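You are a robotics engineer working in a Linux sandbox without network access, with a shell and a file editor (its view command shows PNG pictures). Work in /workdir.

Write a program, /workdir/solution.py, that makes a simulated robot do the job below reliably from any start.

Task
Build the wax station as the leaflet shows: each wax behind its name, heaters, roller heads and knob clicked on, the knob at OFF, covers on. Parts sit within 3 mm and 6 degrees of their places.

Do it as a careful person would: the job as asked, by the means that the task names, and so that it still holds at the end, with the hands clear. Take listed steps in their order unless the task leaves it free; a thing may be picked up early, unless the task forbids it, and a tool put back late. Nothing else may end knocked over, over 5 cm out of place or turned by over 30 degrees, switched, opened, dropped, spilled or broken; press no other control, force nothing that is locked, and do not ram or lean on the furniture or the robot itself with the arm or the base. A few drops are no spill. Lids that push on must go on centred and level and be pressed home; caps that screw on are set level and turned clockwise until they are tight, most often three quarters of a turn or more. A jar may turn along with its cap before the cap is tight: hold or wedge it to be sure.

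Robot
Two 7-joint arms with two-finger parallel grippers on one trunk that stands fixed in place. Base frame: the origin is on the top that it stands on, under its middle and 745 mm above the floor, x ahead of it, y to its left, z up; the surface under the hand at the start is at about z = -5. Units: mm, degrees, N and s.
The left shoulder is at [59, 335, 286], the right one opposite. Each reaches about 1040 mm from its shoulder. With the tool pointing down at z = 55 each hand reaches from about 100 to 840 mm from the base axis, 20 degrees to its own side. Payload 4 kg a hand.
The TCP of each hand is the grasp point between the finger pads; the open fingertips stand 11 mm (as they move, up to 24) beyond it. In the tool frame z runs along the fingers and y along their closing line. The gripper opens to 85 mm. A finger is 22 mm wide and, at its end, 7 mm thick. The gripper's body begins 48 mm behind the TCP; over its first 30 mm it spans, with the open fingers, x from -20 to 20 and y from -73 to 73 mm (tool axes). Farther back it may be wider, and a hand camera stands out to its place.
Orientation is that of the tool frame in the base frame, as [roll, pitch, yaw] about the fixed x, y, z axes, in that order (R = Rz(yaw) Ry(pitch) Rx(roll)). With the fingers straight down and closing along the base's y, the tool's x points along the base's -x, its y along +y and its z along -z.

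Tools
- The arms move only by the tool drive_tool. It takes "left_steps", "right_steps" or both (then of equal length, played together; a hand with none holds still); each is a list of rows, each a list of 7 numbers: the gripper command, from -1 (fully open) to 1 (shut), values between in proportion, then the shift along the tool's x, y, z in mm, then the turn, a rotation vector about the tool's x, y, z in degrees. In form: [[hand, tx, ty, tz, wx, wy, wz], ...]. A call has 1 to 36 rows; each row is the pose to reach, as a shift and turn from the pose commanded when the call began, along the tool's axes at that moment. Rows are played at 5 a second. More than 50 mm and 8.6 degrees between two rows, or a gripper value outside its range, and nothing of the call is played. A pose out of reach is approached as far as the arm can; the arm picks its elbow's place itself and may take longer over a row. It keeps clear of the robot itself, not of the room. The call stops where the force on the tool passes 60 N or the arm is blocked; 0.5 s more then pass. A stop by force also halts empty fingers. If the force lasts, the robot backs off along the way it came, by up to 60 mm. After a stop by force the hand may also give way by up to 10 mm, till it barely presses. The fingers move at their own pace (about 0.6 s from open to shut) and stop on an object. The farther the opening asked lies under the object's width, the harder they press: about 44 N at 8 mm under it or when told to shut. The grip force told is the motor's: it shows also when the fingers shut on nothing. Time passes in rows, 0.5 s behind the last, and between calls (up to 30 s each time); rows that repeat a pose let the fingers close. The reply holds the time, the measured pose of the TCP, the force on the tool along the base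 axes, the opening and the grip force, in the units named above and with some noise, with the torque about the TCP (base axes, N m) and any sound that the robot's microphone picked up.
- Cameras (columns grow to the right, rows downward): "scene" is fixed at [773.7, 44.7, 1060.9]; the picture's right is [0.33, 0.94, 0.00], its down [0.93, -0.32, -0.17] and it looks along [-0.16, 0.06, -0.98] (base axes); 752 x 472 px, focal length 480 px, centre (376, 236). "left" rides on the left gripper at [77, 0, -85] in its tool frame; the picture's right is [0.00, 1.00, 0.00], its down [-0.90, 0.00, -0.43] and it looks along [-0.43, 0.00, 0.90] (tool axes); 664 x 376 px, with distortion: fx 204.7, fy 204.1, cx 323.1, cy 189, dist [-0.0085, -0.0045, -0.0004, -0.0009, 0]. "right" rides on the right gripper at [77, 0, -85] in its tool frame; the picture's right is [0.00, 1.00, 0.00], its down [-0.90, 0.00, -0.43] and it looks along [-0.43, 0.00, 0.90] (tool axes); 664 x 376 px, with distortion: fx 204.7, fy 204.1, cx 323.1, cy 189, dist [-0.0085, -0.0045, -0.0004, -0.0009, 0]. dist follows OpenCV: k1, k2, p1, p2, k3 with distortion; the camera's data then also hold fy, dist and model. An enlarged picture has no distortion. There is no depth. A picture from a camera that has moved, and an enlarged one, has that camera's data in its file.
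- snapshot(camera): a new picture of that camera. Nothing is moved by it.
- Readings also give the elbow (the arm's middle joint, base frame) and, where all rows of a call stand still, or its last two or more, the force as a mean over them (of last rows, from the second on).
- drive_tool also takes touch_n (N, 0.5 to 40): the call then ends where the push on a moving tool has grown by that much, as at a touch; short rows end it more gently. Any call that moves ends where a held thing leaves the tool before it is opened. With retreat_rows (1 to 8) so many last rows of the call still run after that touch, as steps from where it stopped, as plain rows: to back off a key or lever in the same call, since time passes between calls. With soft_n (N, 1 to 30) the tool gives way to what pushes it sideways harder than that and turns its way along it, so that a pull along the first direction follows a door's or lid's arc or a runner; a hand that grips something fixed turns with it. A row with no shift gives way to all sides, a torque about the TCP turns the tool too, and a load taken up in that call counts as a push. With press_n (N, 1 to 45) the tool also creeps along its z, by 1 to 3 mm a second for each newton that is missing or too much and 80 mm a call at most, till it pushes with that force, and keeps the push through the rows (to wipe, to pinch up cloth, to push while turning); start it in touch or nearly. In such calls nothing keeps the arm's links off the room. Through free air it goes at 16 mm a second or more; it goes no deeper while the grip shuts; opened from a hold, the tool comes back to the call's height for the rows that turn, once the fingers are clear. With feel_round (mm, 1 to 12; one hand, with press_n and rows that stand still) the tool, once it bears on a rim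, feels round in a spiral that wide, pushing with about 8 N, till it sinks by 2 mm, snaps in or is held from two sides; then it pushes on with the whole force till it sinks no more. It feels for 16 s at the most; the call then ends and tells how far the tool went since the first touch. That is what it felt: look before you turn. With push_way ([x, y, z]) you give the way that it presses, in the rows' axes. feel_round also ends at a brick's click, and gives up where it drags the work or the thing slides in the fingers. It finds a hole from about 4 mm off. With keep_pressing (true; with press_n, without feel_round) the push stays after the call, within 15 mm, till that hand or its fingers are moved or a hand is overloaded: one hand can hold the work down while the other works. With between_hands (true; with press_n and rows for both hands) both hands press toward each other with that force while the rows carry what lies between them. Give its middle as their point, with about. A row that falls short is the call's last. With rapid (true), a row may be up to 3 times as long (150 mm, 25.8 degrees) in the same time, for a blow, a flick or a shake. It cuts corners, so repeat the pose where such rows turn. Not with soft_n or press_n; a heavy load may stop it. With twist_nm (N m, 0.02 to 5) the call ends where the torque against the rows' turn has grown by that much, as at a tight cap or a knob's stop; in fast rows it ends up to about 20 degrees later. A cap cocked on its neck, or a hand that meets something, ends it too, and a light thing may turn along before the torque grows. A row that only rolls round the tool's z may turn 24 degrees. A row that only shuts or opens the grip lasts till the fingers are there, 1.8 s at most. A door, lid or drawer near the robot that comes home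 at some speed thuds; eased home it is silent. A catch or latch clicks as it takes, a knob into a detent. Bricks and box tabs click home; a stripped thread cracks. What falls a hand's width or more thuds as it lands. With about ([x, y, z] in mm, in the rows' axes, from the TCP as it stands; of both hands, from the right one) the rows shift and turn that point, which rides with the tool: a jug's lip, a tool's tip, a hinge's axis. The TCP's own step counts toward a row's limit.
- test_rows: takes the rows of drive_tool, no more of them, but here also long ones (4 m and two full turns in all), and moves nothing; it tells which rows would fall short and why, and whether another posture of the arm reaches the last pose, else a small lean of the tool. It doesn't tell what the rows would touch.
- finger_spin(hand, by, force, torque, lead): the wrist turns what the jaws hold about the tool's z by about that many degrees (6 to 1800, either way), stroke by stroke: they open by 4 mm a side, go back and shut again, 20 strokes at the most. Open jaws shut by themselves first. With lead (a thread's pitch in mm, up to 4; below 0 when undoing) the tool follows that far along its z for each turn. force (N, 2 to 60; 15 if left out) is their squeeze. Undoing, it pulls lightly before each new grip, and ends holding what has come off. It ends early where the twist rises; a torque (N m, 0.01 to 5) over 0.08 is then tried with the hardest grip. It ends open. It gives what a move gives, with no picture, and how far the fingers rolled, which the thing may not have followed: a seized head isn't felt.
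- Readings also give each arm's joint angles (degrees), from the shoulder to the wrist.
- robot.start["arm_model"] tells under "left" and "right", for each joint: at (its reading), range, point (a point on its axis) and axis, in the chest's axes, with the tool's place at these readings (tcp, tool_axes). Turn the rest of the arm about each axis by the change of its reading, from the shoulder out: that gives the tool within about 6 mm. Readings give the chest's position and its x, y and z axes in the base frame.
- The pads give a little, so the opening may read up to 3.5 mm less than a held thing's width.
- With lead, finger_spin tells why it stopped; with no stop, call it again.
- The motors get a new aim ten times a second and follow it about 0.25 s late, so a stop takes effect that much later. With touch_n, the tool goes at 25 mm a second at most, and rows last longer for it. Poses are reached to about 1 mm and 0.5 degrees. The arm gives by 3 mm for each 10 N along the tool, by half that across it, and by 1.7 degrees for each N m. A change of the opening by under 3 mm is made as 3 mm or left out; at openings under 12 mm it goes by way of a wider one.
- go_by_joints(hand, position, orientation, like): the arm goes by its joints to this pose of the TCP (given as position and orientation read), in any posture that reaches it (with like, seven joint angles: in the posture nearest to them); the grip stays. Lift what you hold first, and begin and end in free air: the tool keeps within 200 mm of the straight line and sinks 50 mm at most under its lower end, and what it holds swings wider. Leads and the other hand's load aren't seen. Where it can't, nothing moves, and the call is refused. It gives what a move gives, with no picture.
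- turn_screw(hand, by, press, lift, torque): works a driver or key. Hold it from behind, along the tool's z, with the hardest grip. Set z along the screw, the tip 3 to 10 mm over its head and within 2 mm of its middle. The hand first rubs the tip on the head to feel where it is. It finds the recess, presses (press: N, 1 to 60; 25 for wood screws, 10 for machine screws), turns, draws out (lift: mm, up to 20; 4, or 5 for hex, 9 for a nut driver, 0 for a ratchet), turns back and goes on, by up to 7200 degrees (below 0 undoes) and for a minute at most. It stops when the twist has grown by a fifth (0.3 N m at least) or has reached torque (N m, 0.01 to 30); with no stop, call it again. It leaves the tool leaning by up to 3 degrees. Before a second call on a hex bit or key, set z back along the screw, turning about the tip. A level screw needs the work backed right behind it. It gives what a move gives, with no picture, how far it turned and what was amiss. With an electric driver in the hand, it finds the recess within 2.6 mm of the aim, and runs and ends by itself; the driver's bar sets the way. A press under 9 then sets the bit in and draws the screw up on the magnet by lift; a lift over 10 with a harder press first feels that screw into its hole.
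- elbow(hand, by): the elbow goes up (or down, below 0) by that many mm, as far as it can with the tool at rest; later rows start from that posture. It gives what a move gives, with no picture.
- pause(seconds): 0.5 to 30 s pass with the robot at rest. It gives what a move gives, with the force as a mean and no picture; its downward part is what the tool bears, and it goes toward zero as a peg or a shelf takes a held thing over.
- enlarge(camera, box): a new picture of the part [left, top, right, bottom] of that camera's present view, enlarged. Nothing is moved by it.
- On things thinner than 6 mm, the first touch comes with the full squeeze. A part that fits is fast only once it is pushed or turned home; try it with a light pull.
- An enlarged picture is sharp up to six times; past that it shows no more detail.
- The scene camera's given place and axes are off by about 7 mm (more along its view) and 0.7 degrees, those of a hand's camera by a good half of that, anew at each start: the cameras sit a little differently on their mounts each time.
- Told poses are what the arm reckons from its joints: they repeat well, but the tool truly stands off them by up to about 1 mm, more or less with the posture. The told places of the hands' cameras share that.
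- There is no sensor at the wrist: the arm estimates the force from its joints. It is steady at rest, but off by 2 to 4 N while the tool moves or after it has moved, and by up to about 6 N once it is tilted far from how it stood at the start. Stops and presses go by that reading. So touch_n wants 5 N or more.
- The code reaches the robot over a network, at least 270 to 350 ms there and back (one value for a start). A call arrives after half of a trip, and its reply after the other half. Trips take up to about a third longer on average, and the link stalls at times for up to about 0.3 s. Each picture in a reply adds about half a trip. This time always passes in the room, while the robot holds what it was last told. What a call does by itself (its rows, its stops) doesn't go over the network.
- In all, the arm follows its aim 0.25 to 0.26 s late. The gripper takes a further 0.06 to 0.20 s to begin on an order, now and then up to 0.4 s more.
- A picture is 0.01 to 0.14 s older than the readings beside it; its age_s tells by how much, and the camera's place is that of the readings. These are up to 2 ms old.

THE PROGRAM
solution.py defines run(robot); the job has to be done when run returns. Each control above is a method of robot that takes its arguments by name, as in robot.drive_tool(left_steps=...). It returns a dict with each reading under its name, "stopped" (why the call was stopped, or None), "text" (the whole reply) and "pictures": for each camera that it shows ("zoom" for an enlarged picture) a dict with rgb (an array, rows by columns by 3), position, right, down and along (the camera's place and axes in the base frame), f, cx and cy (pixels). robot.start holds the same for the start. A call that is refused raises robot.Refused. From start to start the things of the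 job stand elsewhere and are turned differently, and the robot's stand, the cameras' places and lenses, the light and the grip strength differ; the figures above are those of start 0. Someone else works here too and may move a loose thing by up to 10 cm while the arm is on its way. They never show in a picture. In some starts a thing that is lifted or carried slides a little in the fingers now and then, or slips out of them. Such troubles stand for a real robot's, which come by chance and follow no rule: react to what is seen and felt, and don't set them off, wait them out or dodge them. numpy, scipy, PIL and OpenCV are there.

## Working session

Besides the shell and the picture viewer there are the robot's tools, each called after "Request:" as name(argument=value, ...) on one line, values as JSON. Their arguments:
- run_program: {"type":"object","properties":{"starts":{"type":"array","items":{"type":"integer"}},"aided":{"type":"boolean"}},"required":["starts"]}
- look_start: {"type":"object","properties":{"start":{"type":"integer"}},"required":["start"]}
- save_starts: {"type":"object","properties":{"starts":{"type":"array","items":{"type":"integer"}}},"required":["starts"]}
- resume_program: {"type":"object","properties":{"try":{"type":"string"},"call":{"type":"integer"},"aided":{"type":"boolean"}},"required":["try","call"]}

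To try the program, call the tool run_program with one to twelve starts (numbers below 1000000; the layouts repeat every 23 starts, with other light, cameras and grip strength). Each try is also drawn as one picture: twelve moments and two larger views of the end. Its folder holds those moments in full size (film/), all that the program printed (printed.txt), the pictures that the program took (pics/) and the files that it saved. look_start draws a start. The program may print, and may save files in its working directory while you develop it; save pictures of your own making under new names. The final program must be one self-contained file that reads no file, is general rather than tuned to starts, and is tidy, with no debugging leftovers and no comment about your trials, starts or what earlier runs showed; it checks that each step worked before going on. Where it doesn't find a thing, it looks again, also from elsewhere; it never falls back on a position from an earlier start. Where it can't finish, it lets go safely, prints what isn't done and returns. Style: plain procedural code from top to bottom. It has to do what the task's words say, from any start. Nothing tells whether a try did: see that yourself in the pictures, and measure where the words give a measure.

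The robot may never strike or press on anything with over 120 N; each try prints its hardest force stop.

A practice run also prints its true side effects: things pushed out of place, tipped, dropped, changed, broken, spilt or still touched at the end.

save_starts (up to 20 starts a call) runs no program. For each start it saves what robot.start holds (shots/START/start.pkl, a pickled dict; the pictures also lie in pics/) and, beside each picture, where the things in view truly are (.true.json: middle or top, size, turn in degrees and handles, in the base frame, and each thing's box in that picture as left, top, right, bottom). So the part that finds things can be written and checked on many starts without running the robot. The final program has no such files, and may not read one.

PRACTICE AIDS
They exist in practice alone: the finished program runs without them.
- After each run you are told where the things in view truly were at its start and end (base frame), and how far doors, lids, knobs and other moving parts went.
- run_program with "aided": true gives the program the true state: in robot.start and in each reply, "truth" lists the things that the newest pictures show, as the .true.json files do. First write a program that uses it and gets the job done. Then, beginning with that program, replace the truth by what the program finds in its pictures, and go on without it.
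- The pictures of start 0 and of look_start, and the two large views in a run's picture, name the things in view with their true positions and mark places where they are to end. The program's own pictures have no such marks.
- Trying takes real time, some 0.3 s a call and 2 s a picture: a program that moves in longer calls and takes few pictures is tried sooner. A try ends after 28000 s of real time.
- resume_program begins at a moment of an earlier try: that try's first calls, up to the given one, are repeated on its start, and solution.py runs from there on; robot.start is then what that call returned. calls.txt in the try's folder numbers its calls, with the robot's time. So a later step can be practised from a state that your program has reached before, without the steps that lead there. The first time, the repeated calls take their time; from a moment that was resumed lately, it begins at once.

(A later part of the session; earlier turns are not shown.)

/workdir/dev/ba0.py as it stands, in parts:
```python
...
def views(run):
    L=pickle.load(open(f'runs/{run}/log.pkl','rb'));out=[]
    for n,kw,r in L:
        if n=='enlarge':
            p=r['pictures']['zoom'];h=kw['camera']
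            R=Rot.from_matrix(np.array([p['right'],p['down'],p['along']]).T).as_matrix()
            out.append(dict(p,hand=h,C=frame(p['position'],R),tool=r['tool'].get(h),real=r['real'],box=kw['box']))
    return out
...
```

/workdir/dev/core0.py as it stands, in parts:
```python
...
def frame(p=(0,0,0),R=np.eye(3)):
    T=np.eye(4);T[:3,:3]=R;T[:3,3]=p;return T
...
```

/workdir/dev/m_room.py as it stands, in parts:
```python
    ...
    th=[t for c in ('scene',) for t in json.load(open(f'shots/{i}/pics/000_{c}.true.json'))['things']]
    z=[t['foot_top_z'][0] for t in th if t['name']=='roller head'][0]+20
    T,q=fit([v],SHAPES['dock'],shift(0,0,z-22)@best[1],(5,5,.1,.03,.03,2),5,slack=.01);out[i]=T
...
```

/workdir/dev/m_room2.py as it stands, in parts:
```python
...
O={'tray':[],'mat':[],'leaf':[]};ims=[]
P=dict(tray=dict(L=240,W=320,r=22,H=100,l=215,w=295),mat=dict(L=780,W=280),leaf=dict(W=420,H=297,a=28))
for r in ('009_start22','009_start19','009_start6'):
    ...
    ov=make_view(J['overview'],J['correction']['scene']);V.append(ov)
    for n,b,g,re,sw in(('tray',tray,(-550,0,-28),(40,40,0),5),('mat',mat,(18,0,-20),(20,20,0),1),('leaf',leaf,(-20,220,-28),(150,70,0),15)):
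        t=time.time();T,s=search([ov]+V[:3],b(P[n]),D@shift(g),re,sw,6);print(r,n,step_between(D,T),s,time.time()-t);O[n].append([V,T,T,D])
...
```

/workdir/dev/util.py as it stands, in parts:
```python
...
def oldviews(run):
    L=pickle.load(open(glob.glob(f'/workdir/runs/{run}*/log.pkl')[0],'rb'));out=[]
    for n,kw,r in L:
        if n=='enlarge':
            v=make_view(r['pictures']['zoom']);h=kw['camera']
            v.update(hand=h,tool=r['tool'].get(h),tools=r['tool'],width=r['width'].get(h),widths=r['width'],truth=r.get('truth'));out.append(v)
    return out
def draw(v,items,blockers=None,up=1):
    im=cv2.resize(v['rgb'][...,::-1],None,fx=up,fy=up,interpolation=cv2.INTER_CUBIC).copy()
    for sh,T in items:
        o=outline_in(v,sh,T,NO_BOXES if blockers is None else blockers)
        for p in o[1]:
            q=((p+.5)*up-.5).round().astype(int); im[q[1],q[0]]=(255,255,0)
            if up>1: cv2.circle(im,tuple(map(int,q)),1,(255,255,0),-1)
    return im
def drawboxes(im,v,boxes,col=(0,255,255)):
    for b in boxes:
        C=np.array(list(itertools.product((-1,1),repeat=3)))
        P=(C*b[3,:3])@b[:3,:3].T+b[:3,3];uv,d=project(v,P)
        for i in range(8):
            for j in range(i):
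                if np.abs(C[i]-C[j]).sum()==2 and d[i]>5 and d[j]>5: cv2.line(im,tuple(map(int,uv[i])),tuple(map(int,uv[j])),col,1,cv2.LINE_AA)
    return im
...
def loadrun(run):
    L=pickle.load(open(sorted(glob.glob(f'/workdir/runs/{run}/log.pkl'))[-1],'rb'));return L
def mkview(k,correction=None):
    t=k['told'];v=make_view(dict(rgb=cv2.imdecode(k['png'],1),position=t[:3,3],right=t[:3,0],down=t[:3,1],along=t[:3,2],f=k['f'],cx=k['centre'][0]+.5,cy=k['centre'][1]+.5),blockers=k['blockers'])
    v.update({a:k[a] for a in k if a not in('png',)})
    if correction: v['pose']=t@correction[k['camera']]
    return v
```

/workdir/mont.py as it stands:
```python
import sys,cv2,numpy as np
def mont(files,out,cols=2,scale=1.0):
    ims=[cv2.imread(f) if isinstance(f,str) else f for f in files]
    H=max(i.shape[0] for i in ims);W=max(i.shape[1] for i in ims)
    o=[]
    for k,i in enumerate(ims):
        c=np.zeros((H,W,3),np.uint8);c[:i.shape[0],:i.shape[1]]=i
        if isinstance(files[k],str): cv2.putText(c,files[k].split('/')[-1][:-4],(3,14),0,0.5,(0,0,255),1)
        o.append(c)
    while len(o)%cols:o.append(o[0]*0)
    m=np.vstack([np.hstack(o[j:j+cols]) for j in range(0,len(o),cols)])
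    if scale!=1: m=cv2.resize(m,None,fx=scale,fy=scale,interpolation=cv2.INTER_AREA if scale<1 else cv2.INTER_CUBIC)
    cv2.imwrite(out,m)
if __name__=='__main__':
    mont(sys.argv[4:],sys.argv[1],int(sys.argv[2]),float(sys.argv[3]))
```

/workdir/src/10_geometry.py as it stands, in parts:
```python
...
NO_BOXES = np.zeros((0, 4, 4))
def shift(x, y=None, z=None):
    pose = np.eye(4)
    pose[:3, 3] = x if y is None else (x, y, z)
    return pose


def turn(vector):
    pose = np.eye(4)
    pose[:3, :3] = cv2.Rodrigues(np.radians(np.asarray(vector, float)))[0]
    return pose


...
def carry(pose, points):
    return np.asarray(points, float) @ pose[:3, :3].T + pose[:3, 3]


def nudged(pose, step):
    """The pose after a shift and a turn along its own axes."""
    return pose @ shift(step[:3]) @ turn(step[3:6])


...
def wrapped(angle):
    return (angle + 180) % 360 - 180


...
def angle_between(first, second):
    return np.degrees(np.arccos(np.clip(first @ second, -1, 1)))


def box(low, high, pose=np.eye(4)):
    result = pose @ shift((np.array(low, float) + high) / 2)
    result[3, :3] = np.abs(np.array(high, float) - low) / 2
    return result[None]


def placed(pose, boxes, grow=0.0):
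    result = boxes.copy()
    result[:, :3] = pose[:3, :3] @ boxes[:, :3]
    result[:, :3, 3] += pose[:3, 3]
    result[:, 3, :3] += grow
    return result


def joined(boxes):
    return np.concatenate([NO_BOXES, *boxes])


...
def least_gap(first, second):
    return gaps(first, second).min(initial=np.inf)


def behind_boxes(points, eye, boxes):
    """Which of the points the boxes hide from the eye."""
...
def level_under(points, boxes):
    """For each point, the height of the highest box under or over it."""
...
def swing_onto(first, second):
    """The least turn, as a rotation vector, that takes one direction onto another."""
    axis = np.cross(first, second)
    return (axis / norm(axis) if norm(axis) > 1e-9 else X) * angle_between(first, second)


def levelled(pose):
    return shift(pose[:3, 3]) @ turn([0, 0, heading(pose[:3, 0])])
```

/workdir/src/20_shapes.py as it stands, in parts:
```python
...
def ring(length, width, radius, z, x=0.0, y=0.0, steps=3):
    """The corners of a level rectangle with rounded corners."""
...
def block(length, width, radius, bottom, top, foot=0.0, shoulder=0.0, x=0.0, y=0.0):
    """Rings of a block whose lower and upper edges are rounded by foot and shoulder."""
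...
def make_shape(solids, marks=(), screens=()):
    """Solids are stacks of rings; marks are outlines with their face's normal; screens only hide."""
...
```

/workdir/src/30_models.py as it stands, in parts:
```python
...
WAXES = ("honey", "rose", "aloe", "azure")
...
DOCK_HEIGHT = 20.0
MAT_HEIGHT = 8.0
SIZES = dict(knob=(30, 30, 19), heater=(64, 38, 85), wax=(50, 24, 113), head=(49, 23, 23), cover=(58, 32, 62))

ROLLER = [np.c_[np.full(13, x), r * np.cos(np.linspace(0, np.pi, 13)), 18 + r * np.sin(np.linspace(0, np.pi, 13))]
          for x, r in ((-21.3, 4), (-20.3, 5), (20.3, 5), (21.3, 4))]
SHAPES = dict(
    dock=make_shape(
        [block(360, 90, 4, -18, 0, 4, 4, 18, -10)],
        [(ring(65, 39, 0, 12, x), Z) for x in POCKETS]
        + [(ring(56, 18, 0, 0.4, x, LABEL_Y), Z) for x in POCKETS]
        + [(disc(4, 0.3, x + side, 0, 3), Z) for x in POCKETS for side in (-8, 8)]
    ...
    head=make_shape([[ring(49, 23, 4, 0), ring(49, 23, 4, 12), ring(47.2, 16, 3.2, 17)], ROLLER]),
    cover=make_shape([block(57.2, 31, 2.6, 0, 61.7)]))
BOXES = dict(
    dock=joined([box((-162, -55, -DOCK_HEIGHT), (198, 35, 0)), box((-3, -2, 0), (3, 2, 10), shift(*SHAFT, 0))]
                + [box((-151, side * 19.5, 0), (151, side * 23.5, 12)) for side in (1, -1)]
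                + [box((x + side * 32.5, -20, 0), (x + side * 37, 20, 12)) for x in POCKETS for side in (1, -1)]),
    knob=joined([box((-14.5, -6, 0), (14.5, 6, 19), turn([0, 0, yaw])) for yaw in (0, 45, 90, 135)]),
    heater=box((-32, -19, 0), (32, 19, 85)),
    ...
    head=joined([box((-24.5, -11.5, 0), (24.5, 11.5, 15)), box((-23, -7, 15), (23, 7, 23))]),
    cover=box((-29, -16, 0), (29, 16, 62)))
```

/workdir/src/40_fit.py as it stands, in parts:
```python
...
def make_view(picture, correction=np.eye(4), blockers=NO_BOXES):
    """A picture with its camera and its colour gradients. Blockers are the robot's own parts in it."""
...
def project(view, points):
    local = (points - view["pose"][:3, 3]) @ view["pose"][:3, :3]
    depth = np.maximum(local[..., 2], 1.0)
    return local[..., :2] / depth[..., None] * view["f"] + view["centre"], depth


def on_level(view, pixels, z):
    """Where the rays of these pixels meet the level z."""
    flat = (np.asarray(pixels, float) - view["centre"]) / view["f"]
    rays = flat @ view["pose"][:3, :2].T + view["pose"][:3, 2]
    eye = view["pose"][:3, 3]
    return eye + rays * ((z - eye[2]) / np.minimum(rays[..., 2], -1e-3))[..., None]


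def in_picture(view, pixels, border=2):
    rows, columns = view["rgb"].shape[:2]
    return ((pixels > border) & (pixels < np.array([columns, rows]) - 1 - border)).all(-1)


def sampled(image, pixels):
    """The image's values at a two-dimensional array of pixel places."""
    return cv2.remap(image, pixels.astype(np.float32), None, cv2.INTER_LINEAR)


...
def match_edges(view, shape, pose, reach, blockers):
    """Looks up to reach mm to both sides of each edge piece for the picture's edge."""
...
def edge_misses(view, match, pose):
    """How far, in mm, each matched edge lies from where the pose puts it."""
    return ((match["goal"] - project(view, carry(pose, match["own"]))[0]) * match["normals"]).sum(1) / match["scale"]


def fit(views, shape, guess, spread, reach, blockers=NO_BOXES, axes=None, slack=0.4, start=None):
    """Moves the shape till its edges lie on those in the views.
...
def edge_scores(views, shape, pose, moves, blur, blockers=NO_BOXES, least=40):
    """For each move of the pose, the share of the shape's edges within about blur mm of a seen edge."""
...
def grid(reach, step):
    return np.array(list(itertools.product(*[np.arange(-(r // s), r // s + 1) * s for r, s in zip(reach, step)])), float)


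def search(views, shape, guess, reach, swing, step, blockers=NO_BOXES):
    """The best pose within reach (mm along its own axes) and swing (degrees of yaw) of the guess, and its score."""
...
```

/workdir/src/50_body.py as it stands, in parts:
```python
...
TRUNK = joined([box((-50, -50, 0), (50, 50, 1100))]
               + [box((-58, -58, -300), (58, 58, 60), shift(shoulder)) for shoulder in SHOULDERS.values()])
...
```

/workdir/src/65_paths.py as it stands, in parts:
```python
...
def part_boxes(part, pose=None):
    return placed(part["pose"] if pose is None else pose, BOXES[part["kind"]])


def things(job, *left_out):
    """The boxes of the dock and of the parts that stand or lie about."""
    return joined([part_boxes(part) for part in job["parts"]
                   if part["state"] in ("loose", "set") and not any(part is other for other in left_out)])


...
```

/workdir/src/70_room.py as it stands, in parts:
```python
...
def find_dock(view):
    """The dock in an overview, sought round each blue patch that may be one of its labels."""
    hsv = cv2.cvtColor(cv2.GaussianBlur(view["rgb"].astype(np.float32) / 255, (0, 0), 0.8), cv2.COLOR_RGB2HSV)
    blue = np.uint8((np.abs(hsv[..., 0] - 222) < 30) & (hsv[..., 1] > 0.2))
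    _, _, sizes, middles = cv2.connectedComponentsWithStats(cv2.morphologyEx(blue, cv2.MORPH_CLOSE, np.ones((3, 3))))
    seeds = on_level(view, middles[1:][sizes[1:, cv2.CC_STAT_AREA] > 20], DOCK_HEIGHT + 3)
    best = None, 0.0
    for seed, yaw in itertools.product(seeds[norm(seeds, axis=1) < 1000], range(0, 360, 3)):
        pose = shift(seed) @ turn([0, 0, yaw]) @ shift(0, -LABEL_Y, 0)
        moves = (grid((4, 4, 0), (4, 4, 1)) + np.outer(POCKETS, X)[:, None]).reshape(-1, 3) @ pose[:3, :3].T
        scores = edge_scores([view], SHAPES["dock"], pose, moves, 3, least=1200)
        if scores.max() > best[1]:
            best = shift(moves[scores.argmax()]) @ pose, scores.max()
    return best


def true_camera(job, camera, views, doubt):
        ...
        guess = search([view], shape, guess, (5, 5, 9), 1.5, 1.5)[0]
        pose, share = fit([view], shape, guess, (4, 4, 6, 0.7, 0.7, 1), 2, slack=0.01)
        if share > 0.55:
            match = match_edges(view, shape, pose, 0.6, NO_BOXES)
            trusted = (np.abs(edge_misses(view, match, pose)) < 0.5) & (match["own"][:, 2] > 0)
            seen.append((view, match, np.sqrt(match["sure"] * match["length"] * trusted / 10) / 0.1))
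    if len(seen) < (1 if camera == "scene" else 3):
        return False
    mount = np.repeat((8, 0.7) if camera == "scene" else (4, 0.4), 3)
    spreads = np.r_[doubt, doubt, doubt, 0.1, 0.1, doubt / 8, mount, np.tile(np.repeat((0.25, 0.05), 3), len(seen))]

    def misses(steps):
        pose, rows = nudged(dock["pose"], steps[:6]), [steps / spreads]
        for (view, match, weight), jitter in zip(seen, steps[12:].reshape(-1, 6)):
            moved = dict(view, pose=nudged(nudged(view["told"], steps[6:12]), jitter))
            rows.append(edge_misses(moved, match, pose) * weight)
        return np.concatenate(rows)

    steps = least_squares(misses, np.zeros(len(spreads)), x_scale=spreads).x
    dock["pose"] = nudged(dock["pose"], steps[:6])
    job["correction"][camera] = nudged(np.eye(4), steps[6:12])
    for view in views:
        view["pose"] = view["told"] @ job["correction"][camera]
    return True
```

View /workdir/pics/a.png

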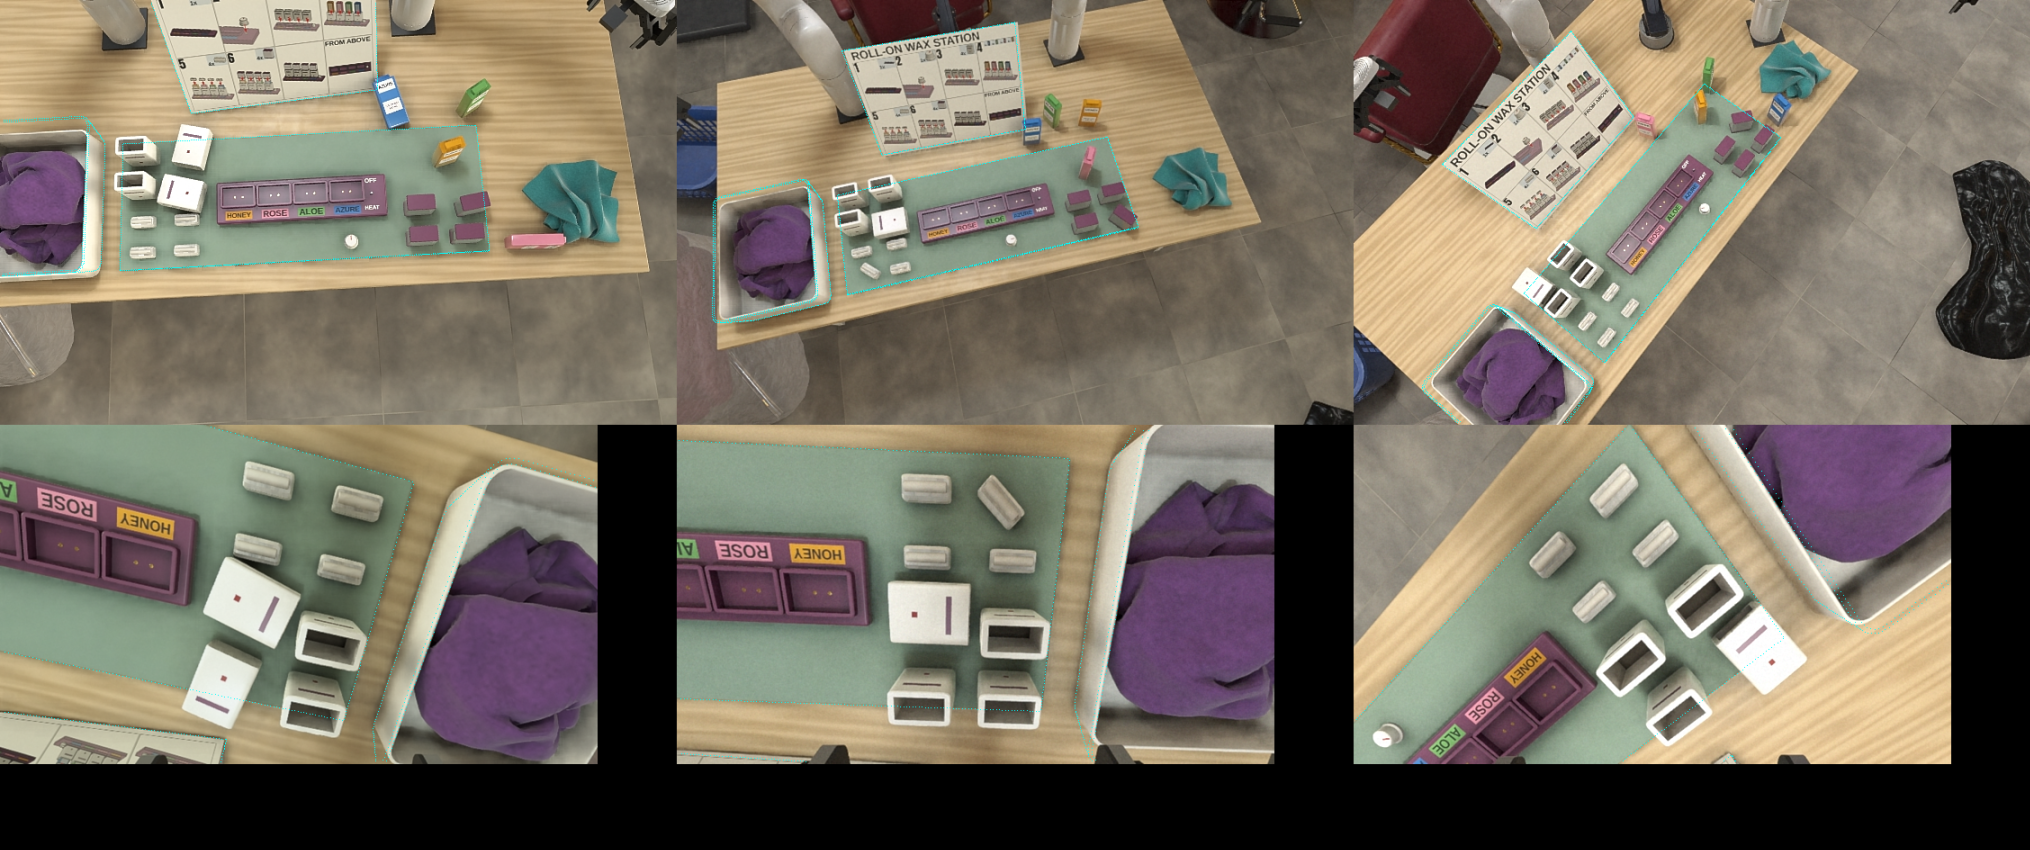

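```bash
cd /workdir; sed -i 's/L=240,W=320,r=22,H=100,l=215,w=295/L=225,W=298,r=25,H=100,l=205,w=278/; s/(-550,0,-28),(40,40,0)/(-520,0,-28),(40,40,0)/' dev/m_room2.py; python3 dev/m_room2.py | sed -n 10,14p; rm pics/a.png; python3 -c "
exec(open('dev/util.py').read())
ims=[]
L=loadrun('009_start19');J=L['job'];D=levelled(J['dock']['pose'])
# cloth height by plane sweep
L=loadrun('009_start22');J=L['job'];D=levelled(J['dock']['pose'])
V=[mkview(k,J['correction']) for k in L['views'] if k['tag']=='zone2' and k['camera']!='scene'][:2]
Xg,Yg=np.meshgrid(np.arange(440,740,1.),np.arange(90,-180,-1.));C=[]
for z in range(0,80,2):
    P=carry(D,np.dstack([Xg,Yg,Xg*0-28+z]));I=[sampled(v['rgb'],project(v,P)[0]).astype('f4') for v in V];I2=[i-cv2.blur(i,(15,15)) for i in I]
    C.append(cv2.blur(norm(I2[0]-I2[1],axis=2),(17,17)))
    if z==10: ims.append(I[1].astype('u1')[...,::-1])
H=np.argmin(C,0)*2;ims.append(cv2.applyColorMap((H*255/80).astype('u1'),cv2.COLORMAP_JET));mont(ims,'pics/a.png',2,1.5)
"
```

```text
q [0.42 0.52 0.43]
{'L': (223.53, 0.16), 'W': (292.71, 0.11), 'r': (16.51, 0.21), 'H': (102.39, 0.17), 'l': (197.36, 0.26), 'w': (272.35, 0.24)}
[-511.6    -0.98  -28.      0.     -0.     -0.06]
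[-513.4    -9.31  -28.     -0.      0.      0.16]
[-519.29   -4.98  -28.     -0.      0.     -0.04]
```

View /workdir/pics/a.png

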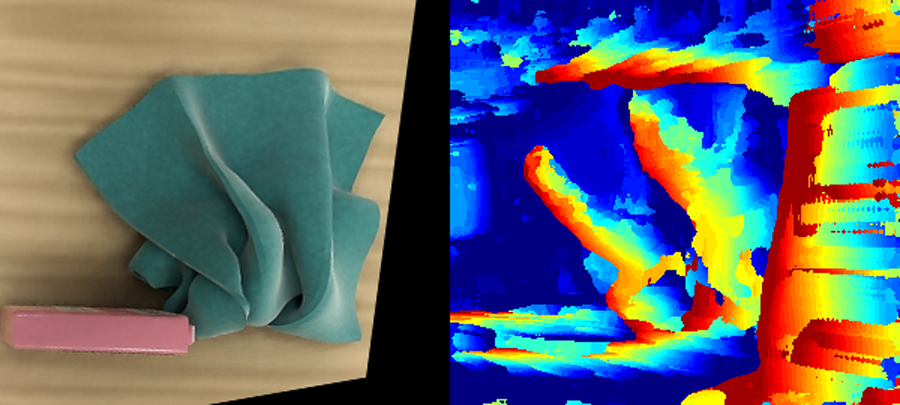

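```bash
cd /workdir; python3 - <<'EOF'
import json,glob
for i in (0,7,8,9,10,17,18,22):
    seen=set()
    for f in glob.glob(f'shots/{i}/pics/*.true.json'):
        for t in json.load(open(f))['things']:
            if t['tilt'] and 'wax' in t['name'] and t['name'] not in seen: seen.add(t['name']);print(i,t['name'],t['centre'],t['yaw'],t['tilt'],t['foot_top_z'])
p='src/30_models.py';s=open(p).read()
s=s.replace('''    cover=make_shape([block(57.2, 31, 2.6, 0, 61.7)]))
''','''    cover=make_shape([block(57.2, 31, 2.6, 0, 61.7)]),
    mat=make_shape([block(778, 278, 0, 0, MAT_HEIGHT)]),
    tray=make_shape([[ring(200, 274, 18, 0), ring(226, 296, 18, 102)]]),
    leaflet=make_shape([[carry(LEAFLET_LEAN, ring(420, 1, 0, z)) for z in (0, 299)]]))
''').replace('''    cover=box((-29, -16, 0), (29, 16, 62)))
''','''    cover=box((-29, -16, 0), (29, 16, 62)),
    mat=box((-390, -140, -20), (390, 140, MAT_HEIGHT)),
    tray=joined([box((-110, -150, 0), (110, 150, 50)), box((-120, -162, 50), (120, 162, 106)),
                 box((-85, -110, 0), (85, 110, 135))]),
    leaflet=joined([box((-214, -4, 0), (214, 12, 303), LEAFLET_LEAN), box((-214, 30, 0), (214, 175, 30)),
                    box((-190, 100, 0), (190, 175, 170))]))
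''').replace('''
ROLLER =''','''LEAFLET_LEAN = turn([-29.3, 0, 0])

ROLLER =''')
open(p,'w').write(s)
EOF
cat > dev/m_col.py <<'EOF'
exec(open('dev/util.py').read())
ims=[]
for r in ('009_start22','009_start19','009_start6','009_start17'):
    L=loadrun(r);J=L['job'];D=J['dock']['pose']
    for c in('scene','left','right'):
        V=[mkview(k,J['correction']) for k in L['views'] if k['tag']=='true' and k['camera']==c]
        P=carry(D,[(x,y,-20) for x in range(-140,180,10) for y in(-75,55)])
        col=np.vstack([sampled(v['rgb'],project(v,P)[0][None])[0][in_picture(v,project(v,P)[0])] for v in V]).astype(float)
        print(r,c,np.median(col/col[:,1:2],axis=0).round(3).tolist(),np.median(col[:,1]))
EOF
python3 dev/m_col.py
```

```text
0 azure wax cartridge [312.0, 140.0, 7.0] -9.0 90 [-5.0, 19.0]
7 honey wax cartridge [332.0, 86.0, 12.0] 54.0 90 [0.0, 24.0]
8 honey wax cartridge [313.0, 265.0, 11.0] -110.0 90 [-1.0, 23.0]
8 azure wax cartridge [511.0, 390.0, 13.0] 1.0 89 [-2.0, 28.0]
9 aloe wax cartridge [123.0, 115.0, 6.0] 91.0 90 [-6.0, 18.0]
10 honey wax cartridge [285.0, 265.0, 5.0] -85.0 90 [-7.0, 17.0]
10 azure wax cartridge [293.0, 181.0, 5.0] -85.0 90 [-7.0, 17.0]
17 honey wax cartridge [273.0, 302.0, 18.0] -109.0 75 [-9.0, 44.0]
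17 aloe wax cartridge [188.0, 337.0, 4.0] -109.0 90 [-8.0, 16.0]
18 rose wax cartridge [542.0, 398.0, 9.0] 149.0 88 [-7.0, 24.0]
22 rose wax cartridge [607.0, 545.0, 19.0] 74.0 90 [-6.0, 44.0]
22 azure wax cartridge [283.0, 265.0, 18.0] -72.0 77 [-7.0, 42.0]
009_start22 scene [0.874, 1.0, 0.869] 154.0
009_start22 left [0.87, 1.0, 0.864] 141.0
009_start22 right [0.85, 1.0, 0.848] 149.0
009_start19 scene [0.87, 1.0, 0.876] 143.0
009_start19 left [0.891, 1.0, 0.848] 143.0
009_start19 right [0.861, 1.0, 0.865] 149.0
009_start6 scene [0.89, 1.0, 0.876] 164.0
009_start6 left [0.899, 1.0, 0.853] 165.0
009_start6 right [0.88, 1.0, 0.872] 175.0
009_start17 scene [0.884, 1.0, 0.911] 145.0
009_start17 left [0.866, 1.0, 0.883] 154.0
009_start17 right [0.85, 1.0, 0.891] 152.0
```

```bash
cd /workdir; python3 - <<'EOF'
p='src/40_fit.py';s=open(p).read()
s+='''def colour_mask(view, colour):
    if colour not in view:
        smooth = cv2.GaussianBlur(view["rgb"].astype(np.float32) / 255, (0, 0), 1.0)
        hue, saturation, value = cv2.split(cv2.cvtColor(smooth, cv2.COLOR_RGB2HSV))
        if colour == "white":
            mask = (saturation < 0.2) & (value > 0.3) & (smooth[..., 1] ** 2 < 1.17 * smooth[..., 0] * smooth[..., 2])
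        else:
            middle, reach, least = COLOURS[colour]
            mask = (np.abs(wrapped(hue - middle)) < reach) & (saturation > least) & (value > 0.12)
        view[colour] = cv2.distanceTransform(cv2.medianBlur(np.uint8(~mask), 3), cv2.DIST_L2, 3).clip(0, 255).astype(np.uint8)
    return view[colour]


def colour_votes(views, colour, points, within, blockers=None):
    """For each point, how many views show that colour within so many mm of it, and how many show the point."""
    votes, voters = np.zeros(len(points)), np.zeros(len(points))
    for view in views:
        pixels, depth = project(view, points)
        seen = np.nonzero(in_picture(view, pixels))[0]
        if blockers is not None:
            seen = seen[~behind_boxes(points[seen], view["pose"][:3, 3], joined([blockers, view["blockers"]]))]
        columns, rows = np.round(pixels[seen]).astype(int).T
        votes[seen] += colour_mask(view, colour)[rows, columns] <= within * view["f"] / depth[seen]
        voters[seen] += 1
    return votes, voters


def best_views(views, point, count, blockers):
    """The views that show the point's surroundings large, free, and from different sides."""
    probes = point + np.r_[[(0, 0, 0)], ring(44, 44, 0, 12)]
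    merits, sights, chosen = [], [], []
    for view in views:
        eye = view["pose"][:3, 3]
        pixels, depth = project(view, probes)
        free = in_picture(view, pixels) & ~behind_boxes(probes, eye, joined([blockers, view["blockers"]]))
        merits.append(free.mean() ** 2 * min(view["f"] / depth[0], 1.5))
        sights.append((point - eye) / norm(point - eye))
    merits = np.array(merits)
    while len(chosen) < count and merits.max(initial=0) > 0.02:
        best = merits.argmax()
        chosen.append(views[best])
        merits *= np.clip(norm(np.array(sights) - sights[best], axis=1) / 0.4, 0.3, 1)
        merits[best] = 0
    return chosen


'''
s=s.replace("def colour_mask(view, colour):\n",'def colour_distances(view, colour):\n    """Each pixel\'s distance to the nearest pixel of that colour."""\n').replace("colour_mask(","colour_distances(")
open(p,'w').write(s)
p='src/30_models.py';s=open(p).read()
s=s.replace('''LEAFLET_LEAN =''','''COLOURS = dict(honey=(38, 12, 0.55), rose=(350, 16, 0.22), aloe=(102, 25, 0.3), azure=(215, 25, 0.25),
               purple=(320, 28, 0.12), teal=(178, 16, 0.3))  # hue, its range, least saturation
LEAFLET_LEAN =''')
open(p,'w').write(s)
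p='src/70_room.py';s=open(p).read()
s=s.replace('''    hsv = cv2.cvtColor(cv2.GaussianBlur(view["rgb"].astype(np.float32) / 255, (0, 0), 0.8), cv2.COLOR_RGB2HSV)
    blue = np.uint8((np.abs(hsv[..., 0] - 222) < 30) & (hsv[..., 1] > 0.2))
    _, _, sizes, middles = cv2.connectedComponentsWithStats(cv2.morphologyEx(blue, cv2.MORPH_CLOSE, np.ones((3, 3))))
    seeds = on_level(view, middles[1:][sizes[1:, cv2.CC_STAT_AREA] > 20], DOCK_HEIGHT + 3)
''','''    _, _, sizes, middles = cv2.connectedComponentsWithStats(np.uint8(colour_distances(view, "azure") < 2))
    seeds = on_level(view, middles[1:][sizes[1:, cv2.CC_STAT_AREA] > 30], DOCK_HEIGHT)
''').replace("np.repeat((8, 0.7) if camera == \"scene\" else (4, 0.4), 3)","(8, 8, 16, 0.7, 0.7, 0.7) if camera == \"scene\" else (4, 4, 7, 0.4, 0.4, 0.4)").replace('dock["pose"] = nudged(dock["pose"], steps[:6])','dock["pose"] = levelled(nudged(dock["pose"], steps[:6]))')
s+='''def cloth_boxes(views, table):
    """The teal cloth as a mound of columns that rise from its outline."""
    cells = grid((800, 320, 0), (20, 20, 1))
    votes, voters = colour_votes(views, "teal", carry(table, cells + 10 * Z), 2)
    covered = np.uint8((votes > 0.7 * voters).reshape(81, 33))
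    heights = np.minimum(24 * (cv2.distanceTransform(covered, cv2.DIST_L2, 3).ravel() - 1.5), 60)
    return joined([box(cell - (10, 10, 0), cell + (10, 10, height), table)
                   for cell, height in zip(cells, heights) if height > 0])


def map_room(job, views):
    """Places the table, the mat, the leaflet, the towel tray and the cloth."""
    ground = job["dock"]["pose"] @ shift(0, 0, -DOCK_HEIGHT - MAT_HEIGHT)
    table = job["table"] = search(views, SHAPES["mat"], ground, (130, 110, 0), 6, 6)[0]
    job["room"].update(table=box((-900, -400, -60), (900, 700, 0), table), mat=placed(table, BOXES["mat"]),
                       cloth=cloth_boxes(views, table))
    for name, side, reach in (("leaflet", (0, 250, 0), (240, 110, 0)), ("tray", (-590, 0, 0), (100, 90, 0))):
        near = best_views(views, carry(table, np.add(side, 60 * Z)), 3, NO_BOXES) + views[:1]
        pose = search(near, SHAPES[name], table @ shift(side), reach, 20, 10)[0]
        job["room"][name] = placed(search(near, SHAPES[name], pose, (12, 12, 0), 3, 3)[0], BOXES[name])


'''
open(p,'w').write(s)
EOF
cat > src/75_parts.py <<'EOF'
# ----------------------------------------------------------------------------------------------
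# Finding the parts, however they stand or lie. A way of lying is given by what is up in the
# part's own frame.
# ----------------------------------------------------------------------------------------------

PAINT = dict(knob="white", heater="white", head="white", cover="purple")
PAINTED_POINTS = dict(knob=ring(10, 10, 0, 9.5), heater=ring(56, 30, 0, 42.5), wax=ring(44, 16, 0, 66),
                      head=ring(30, 10, 0, 11), cover=ring(40, 18, 0, 61))
PAINT_WITHIN = dict(knob=1, heater=12, wax=6, head=1, cover=2)
SIDE_ANGLES = dict(knob=(90, 105), heater=(90,), wax=(76, 90, 104), head=(90, 128), cover=(90,))
SURE_SHARE, FAIR_SHARE = 0.74, 0.6


def unit(polar, azimuth):
    return carry(turn([0, 0, azimuth]) @ turn([0, polar, 0]), Z)


def ways_to_lie(kind):
    """Standing, then lying on a side or on its head, then leaning in any way."""
    resting = [unit(polar, 90) for polar in SIDE_ANGLES[kind]]
    resting += [X] * (kind != "knob") + [-Z] * (kind in ("knob", "heater", "cover"))
    leaning = [unit(polar, azimuth) for polar in np.arange(0, 181, 22.5)
               for azimuth in np.linspace(0, 180, 1 if kind == "knob" else 1 + int(7.5 * np.sin(np.radians(polar))), False)]
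    return [Z], resting, leaning


def paint_of(part):
    return PAINT.get(part["kind"]) or part["name"].split()[0]


def middle_of(part, pose=None):
    return carry(part["pose"] if pose is None else pose, SIZES[part["kind"]][2] / 2 * Z)


def tilt_of(pose):
    return angle_between(pose[:3, 2], Z)


def ground_level(job, points):
    return level_under(points, joined([job["room"]["table"], job["room"]["mat"]]))


def screens(job, *left_out):
    """What may hide a part."""
    return joined([things(job, *left_out), job["room"]["leaflet"][:1], job["room"]["tray"], TRUNK])


def proposals(views, part, up, spots, blockers):
    """Scored poses of the part, lying that way on those of the spots over which its colour shows."""
    kind, shape = part["kind"], SHAPES[part["kind"]]
    tipped = turn(swing_onto(up, Z)) @ shift(-PAINTED_POINTS[kind].mean(0))
    seeds = spots - carry(tipped, shape["edges"][0])[:, 2].min() * Z
    seeds = seeds[colour_votes(views, paint_of(part), seeds, PAINT_WITHIN[kind])[0] >= 2]
    votes, voters = colour_votes(views, paint_of(part), seeds, PAINT_WITHIN[kind], blockers)
    seeds = seeds[(votes >= 2) & (votes >= 0.6 * voters)]
    on_end = abs(up[2]) > 0.999
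    yaws = [0] if on_end and kind == "knob" else range(0, 180 if on_end else 360, 8 if max(SIZES[kind]) > 80 else 12)
    tiles = (seeds[:, :2] // 70) @ (1, 1000)
    for tile in np.unique(tiles):
        members = seeds[tiles == tile]
        middle = members.mean(0)
        near = best_views(views, middle, 3, NO_BOXES) if len(members) > 3 else []
        for yaw in yaws if near else []:
            pose = turn([0, 0, yaw]) @ tipped
            scores = edge_scores(near, shape, shift(middle) @ pose, members - middle, 2.5)
            yield scores.max(), shift(members[scores.argmax()]) @ pose


def upright(job, views, part, pose, blockers):
    """A pose that is nearly upright, made exactly so; a knob is also turned as its pointer shows."""
    shape, pose = SHAPES[part["kind"]], levelled(pose)
    if part["kind"] == "knob":
        yaws = np.arange(0, 360, 3)
        points = carry(pose, [[unit(90, yaw + 90) * radius + 19.2 * Z for radius in range(3, 11)] for yaw in yaws])
        colours = [sampled(view["rgb"], project(view, points)[0]).astype(float) for view in views]
        pose = pose @ turn([0, 0, yaws[sum((c[..., 0] - c[..., 1]).sum(1) for c in colours).argmax()]])
    return fit(views, shape, pose, (3, 3, 0.7, 0.01, 0.01, 4), 1.5, blockers)


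def examined(job, views, part, guess):
    """The merit, the share of edges found and the pose of the part near a rough guess."""
    kind, blockers = part["kind"], screens(job, part)
    near = best_views(views, middle_of(part, guess), 5, blockers)
    if len(near) < 2:
        return 0.0, 0.0, guess
    pose, share = fit(near, SHAPES[kind], guess, (10, 10, 10, 8, 8, 8), 5, blockers)
    if tilt_of(pose) < 6 or tilt_of(guess) < 1:
        level_pose, level_share = upright(job, near, part, pose, blockers)
        if level_share > share - 0.06:
            pose, share = level_pose, level_share
    if not -4.5 < least_gap(part_boxes(part, pose), joined([things(job, part), *job["room"].values()])) < 5:
        return 0.0, 0.0, pose
    votes, voters = colour_votes(near, paint_of(part), carry(pose, PAINTED_POINTS[kind]), 1, blockers)
    painted = votes.sum() / max(voters.sum(), 1)
    return share + 0.2 * painted, share * min(1, 0.5 + painted), pose


def recognise(job, views, wanted, ups, spots, least_share):
    """Places as many of the wanted, alike parts as the views show lying in one of these ways."""
    model, blockers = wanted[0], screens(job)
    over = shift(0, 0, SIZES[model["kind"]][2] - 8 * (model["kind"] == "wax")) @ turn([180, 0, 0])
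    ranked = sorted((one for up in ups for one in proposals(views, model, up, spots, blockers)), key=lambda one: -one[0])
    poses = [pose for score, pose in ranked if score > 0.5]
    wanted, failures = list(wanted), 0
    while wanted and poses and failures < 3 + len(ups) // 3 + len(wanted):
        guess = poses[0]
        first = examined(job, views, model, guess)
        flipped = examined(job, views, model, (first[2] if first[1] > 0.5 else guess) @ over)
        _, share, pose = max(first, flipped, key=lambda one: one[0])
        DEBUG(model["name"], len(ups), middle_of(model, pose), tilt_of(pose), first[:2], flipped[:2])
        if share > least_share:
            part = min(wanted, key=lambda one: norm(one["pose"][:3, 3] - pose[:3, 3]))
            part.update(state="loose", pose=pose)
            wanted = [one for one in wanted if one is not part]
            poses = [one for one in poses if least_gap(part_boxes(part), part_boxes(part, one)) > -6]
        else:
            failures += 1
            poses = [one for one in poses if norm(middle_of(model, one) - middle_of(model, guess)) > 12
                     or np.abs(np.diag(one[:3, :3].T @ guess[:3, :3])).min() < 0.9]


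def lost_parts(job):
    return [part for part in job["parts"] if part["state"] == "lost"]


def find_parts(job, views, area, thorough):
    """Places the lost parts that the views show over the area's points, the plain cases first."""
    floor = np.c_[area[:, :2], ground_level(job, area)]
    tops = np.c_[area[:, :2], level_under(area, placed(np.eye(4), things(job), (8, 8, 0)))]
    tops = tops[np.isfinite(tops[:, 2])]
    passes = [(0, floor, SURE_SHARE), (1, floor, SURE_SHARE), (0, floor, FAIR_SHARE), (1, floor, FAIR_SHARE)]
    if thorough:
        passes[2:2] = [(0, tops, SURE_SHARE), (1, tops, SURE_SHARE), (2, np.r_[floor, tops], SURE_SHARE)]
    for way, spots, least_share in passes:
        for name in dict.fromkeys(part["name"] for part in lost_parts(job)):
            wanted = [part for part in lost_parts(job) if part["name"] == name]
            recognise(job, views, wanted, ways_to_lie(wanted[0]["kind"])[way], spots, least_share)


EOF
cat > dev/m_find.py <<'EOF'
exec(open('dev/util.py').read())
VERB=len(sys.argv)==2
def DEBUG(n,u,m,t,a,b):
    if VERB: print('   ',n,u,m.round(),round(t),np.round(a,2),np.round(b,2),round(time.time()-t0,1))
    SH.append((n,round(max(a,b)[1],2)))
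ims=[]
for r in sys.argv[1:]:
    L=loadrun('0*_start'+r if r.isdigit() else r);job=L['job'];job['dock']['pose']=levelled(job['dock']['pose']);job['room']={};SH=[]
    V=[mkview(k,job['correction']) for k in L['views'] if k['tag']!='true']
    ov=make_view(job['overview'],job['correction']['scene'])
    t0=time.time();map_room(job,[ov]+V);t1=time.time()-t0
    names=[w+' wax' for w in WAXES]+['heater']*4+['cover']*4+['head']*4+['knob']
    job['parts']+=[dict(name=n,kind=n.split()[-1],state='lost',pose=job['table']) for n in names]
    find_parts(job,V,carry(job['table'],grid((520,300,0),(4,4,1))+(100,100,0)),False)
    print(r,'room',round(t1,1),'all',round(time.time()-t0,1),'lost',[p['name'] for p in lost_parts(job)],' '.join(f'{n[:4]}{s:.2f}' for n,s in SH))
    i=int(r.split('start')[-1])%23
    for t in json.load(open(f'shots/{i}/pics/000_scene.true.json'))['things']:
        c=[middle_of(p)-t['centre'] for p in job['parts'] if p['state']=='loose' and p['name'] in t['name']]
        e=min(c,key=norm) if c else np.full(3,99)
        if norm(e)>2.5: print('  off',t['name'],t['centre'],e)
    ims.append(draw(ov,[(SHAPES[p['kind']],p['pose']) for p in job['parts'] if p['state']!='lost']));drawboxes(ims[-1],ov,joined([job['room'][n] for n in('tray','leaflet','mat','cloth')]),(0,0,255))
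mont(ims,'pics/a.png',2 if len(ims)<5 else 3,1 if len(ims)<5 else .85)
EOF
rm -f pics/a.png; python3 dev/m_find.py 22
```

```text
    honey wax 1 [418. 372.  58.] 0 [0.98 0.82] [0. 0.] 5.0
    rose wax 1 [522. -79.  58.] 0 [0. 0.] [0. 0.] 7.1
    rose wax 1 [520. -64.  58.] 0 [0. 0.] [0. 0.] 7.2
    rose wax 1 [516. -45.  58.] 0 [0. 0.] [0. 0.] 7.3
    rose wax 1 [234.  -8.  49.] 0 [0. 0.] [0. 0.] 7.4
    aloe wax 1 [300. 437.  50.] 0 [0.97 0.81] [0. 0.] 7.9
    azure wax 1 [525. 173.  56.] 0 [0. 0.] [0. 0.] 8.5
    heater 1 [ 380. -273.   44.] 0 [1.07 0.92] [0.9  0.74] 14.9
    heater 1 [ 455. -272.   44.] 0 [1.07 0.89] [0.98 0.8 ] 15.0
    heater 1 [486. 146.  42.] 0 [0. 0.] [0. 0.] 15.1
    heater 1 [246. -33.  37.] 0 [0. 0.] [0. 0.] 15.2
    heater 1 [250.  -7.  36.] 5 [0. 0.] [0. 0.] 15.3
    heater 1 [ 260. -102.   36.] 2 [0. 0.] [0. 0.] 15.4
    heater 1 [525. 305.  45.] 177 [0.38 0.26] [0.44 0.33] 15.5
    cover 1 [525. 417.  32.] 0 [1.03 0.83] [0.86 0.73] 16.5
    cover 1 [522. 308.  32.] 0 [0.95 0.75] [0.83 0.62] 16.6
    cover 1 [586. 401.  32.] 0 [1.02 0.84] [0.91 0.78] 16.7
    cover 1 [586. 309.  32.] 1 [1.07 0.87] [0.95 0.8 ] 16.8
    head 1 [ 525. -180.   14.] 0 [0.86 0.66] [0. 0.] 18.7
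    head 1 [ 525. -272.   14.] 0 [0.82 0.62] [0. 0.] 18.8
    head 1 [ 589. -180.   14.] 0 [0.87 0.67] [0. 0.] 18.8
    head 1 [ 590. -271.   14.] 0 [0.83 0.63] [0. 0.] 18.9
    head 1 [244. 248.   7.] 0 [0. 0.] [0. 0.] 19.0
    head 1 [296. 266.   8.] 160 [0.45 0.3 ] [0.47 0.35] 19.1
    head 1 [ 590. -283.   16.] 0 [0.49 0.34] [0. 0.] 19.2
    knob 1 [587. 164.  11.] 0 [1.01 0.81] [0. 0.] 19.7
    rose wax 4 [523.  50.  25.] 91 [0. 0.] [0. 0.] 29.5
    rose wax 4 [523.  21.  28.] 92 [0. 0.] [0. 0.] 29.6
    rose wax 4 [607. 544.  18.] 90 [0.79 0.62] [0.99 0.81] 29.7
    azure wax 4 [283. 265.  18.] 77 [1.06 0.86] [0.7  0.56] 33.2
    heater 3 [ 369. -166.   21.] 90 [1.1 0.9] [0.79 0.59] 57.4
    heater 3 [ 470. -186.   21.] 90 [1.17 0.97] [0.83 0.63] 57.5
    head 3 [ 528. -178.   17.] 94 [0. 0.] [0.77 0.57] 66.1
    head 3 [ 528. -180.   14.] 45 [0. 0.] [0.54 0.34] 66.2
    head 3 [ 523. -179.    9.] 119 [0. 0.] [0. 0.] 66.2
    head 3 [ 590. -271.   11.] 77 [0. 0.] [0. 0.] 66.3
    head 3 [ 587. -179.   10.] 133 [0. 0.] [0. 0.] 66.4
    head 3 [ 593. -272.    6.] 135 [0. 0.] [0. 0.] 66.5
    head 3 [ 583. -271.   16.] 59 [0. 0.] [0.61 0.41] 66.5
    head 3 [ 592. -179.    8.] 137 [0. 0.] [0. 0.] 66.6
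    head 1 [ 525. -180.   14.] 0 [0.87 0.67] [0. 0.] 68.2
    head 1 [ 525. -272.   14.] 0 [0.82 0.62] [0. 0.] 68.3
    head 1 [ 589. -180.   14.] 0 [0.87 0.67] [0. 0.] 68.4
    head 1 [ 590. -271.   14.] 0 [0.83 0.63] [0. 0.] 68.5
22 room 4.3 all 68.5 lost [] hone0.82 rose0.00 rose0.00 rose0.00 rose0.00 aloe0.81 azur0.00 heat0.92 heat0.89 heat0.00 heat0.00 heat0.00 heat0.00 heat0.33 cove0.83 cove0.75 cove0.84 cove0.87 head0.66 head0.62 head0.67 head0.63 head0.00 head0.35 head0.34 knob0.81 rose0.00 rose0.00 rose0.81 azur0.86 heat0.90 heat0.97 head0.57 head0.34 head0.00 head0.00 head0.00 head0.00 head0.41 head0.00 head0.67 head0.62 head0.67 head0.63
```

```bash
cd /workdir; rm -f pics/a.png; cat >> dev/util.py <<'EOF'
def drawmatch(v,sh,T,blk=NO_BOXES,size=420,rad=38):
    c,d=project(v,carry(T,sh['edges'][0].min(0)/2+sh['edges'][0].max(0)/2));s=size/2/(rad*v['f']/d)
    M=np.array([[s,0,size/2-s*c[0]],[0,s,size/2-s*c[1]]]);im=cv2.warpAffine(v['rgb'][...,::-1],M,(size,size),flags=cv2.INTER_CUBIC)
    m=match_edges(v,sh,T,.5,blk)
    if m is None: return im
    ok=(abs(edge_misses(v,m,T))<np.maximum(.4,1/m['scale']))*np.minimum(2*m['sure'],1)
    for p,o in zip(project(v,carry(T,m['own']))[0],ok): cv2.circle(im,tuple(map(int,(M@[*p,1]).round())),1,(0,int(255*o),int(255*(1-o))),-1)
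    return im
EOF
python3 - <<'EOF'
exec(open('dev/util.py').read())
L=loadrun('009_start22');J=L['job'];V=[mkview(k,J['correction']) for k in L['views'] if k['tag']=='zone0']
T,q=fit(V,SHAPES['head'],shift(590,-272,2)@turn([0,0,90]),(3,3,1,.01,.01,3),3);print(T[:3,3],q)
ims=[drawmatch(v,SHAPES['head'],T) for v in V]
B=oldviews('006');C=nudged(np.eye(4),np.array([1.29,2.22,3.51,.19,.08,.05]))
for v in B: v['pose']=v['told']@C
T,q=fit(B[4:10],SHAPES['head'],shift(591,-301,-.6)@turn([0,0,86]),(3,3,1,.01,.01,3),3);print(T[:3,3],q)
ims+=[drawmatch(v,SHAPES['head'],T) for v in (B[5],B[6],B[8],B[9])]
mont(ims,'pics/a.png',4,1)
EOF
```

```text
[ 590.15 -271.44    2.15] 0.6405732809283482
[ 591.1  -301.47   -0.57] 0.8641591047857212
```

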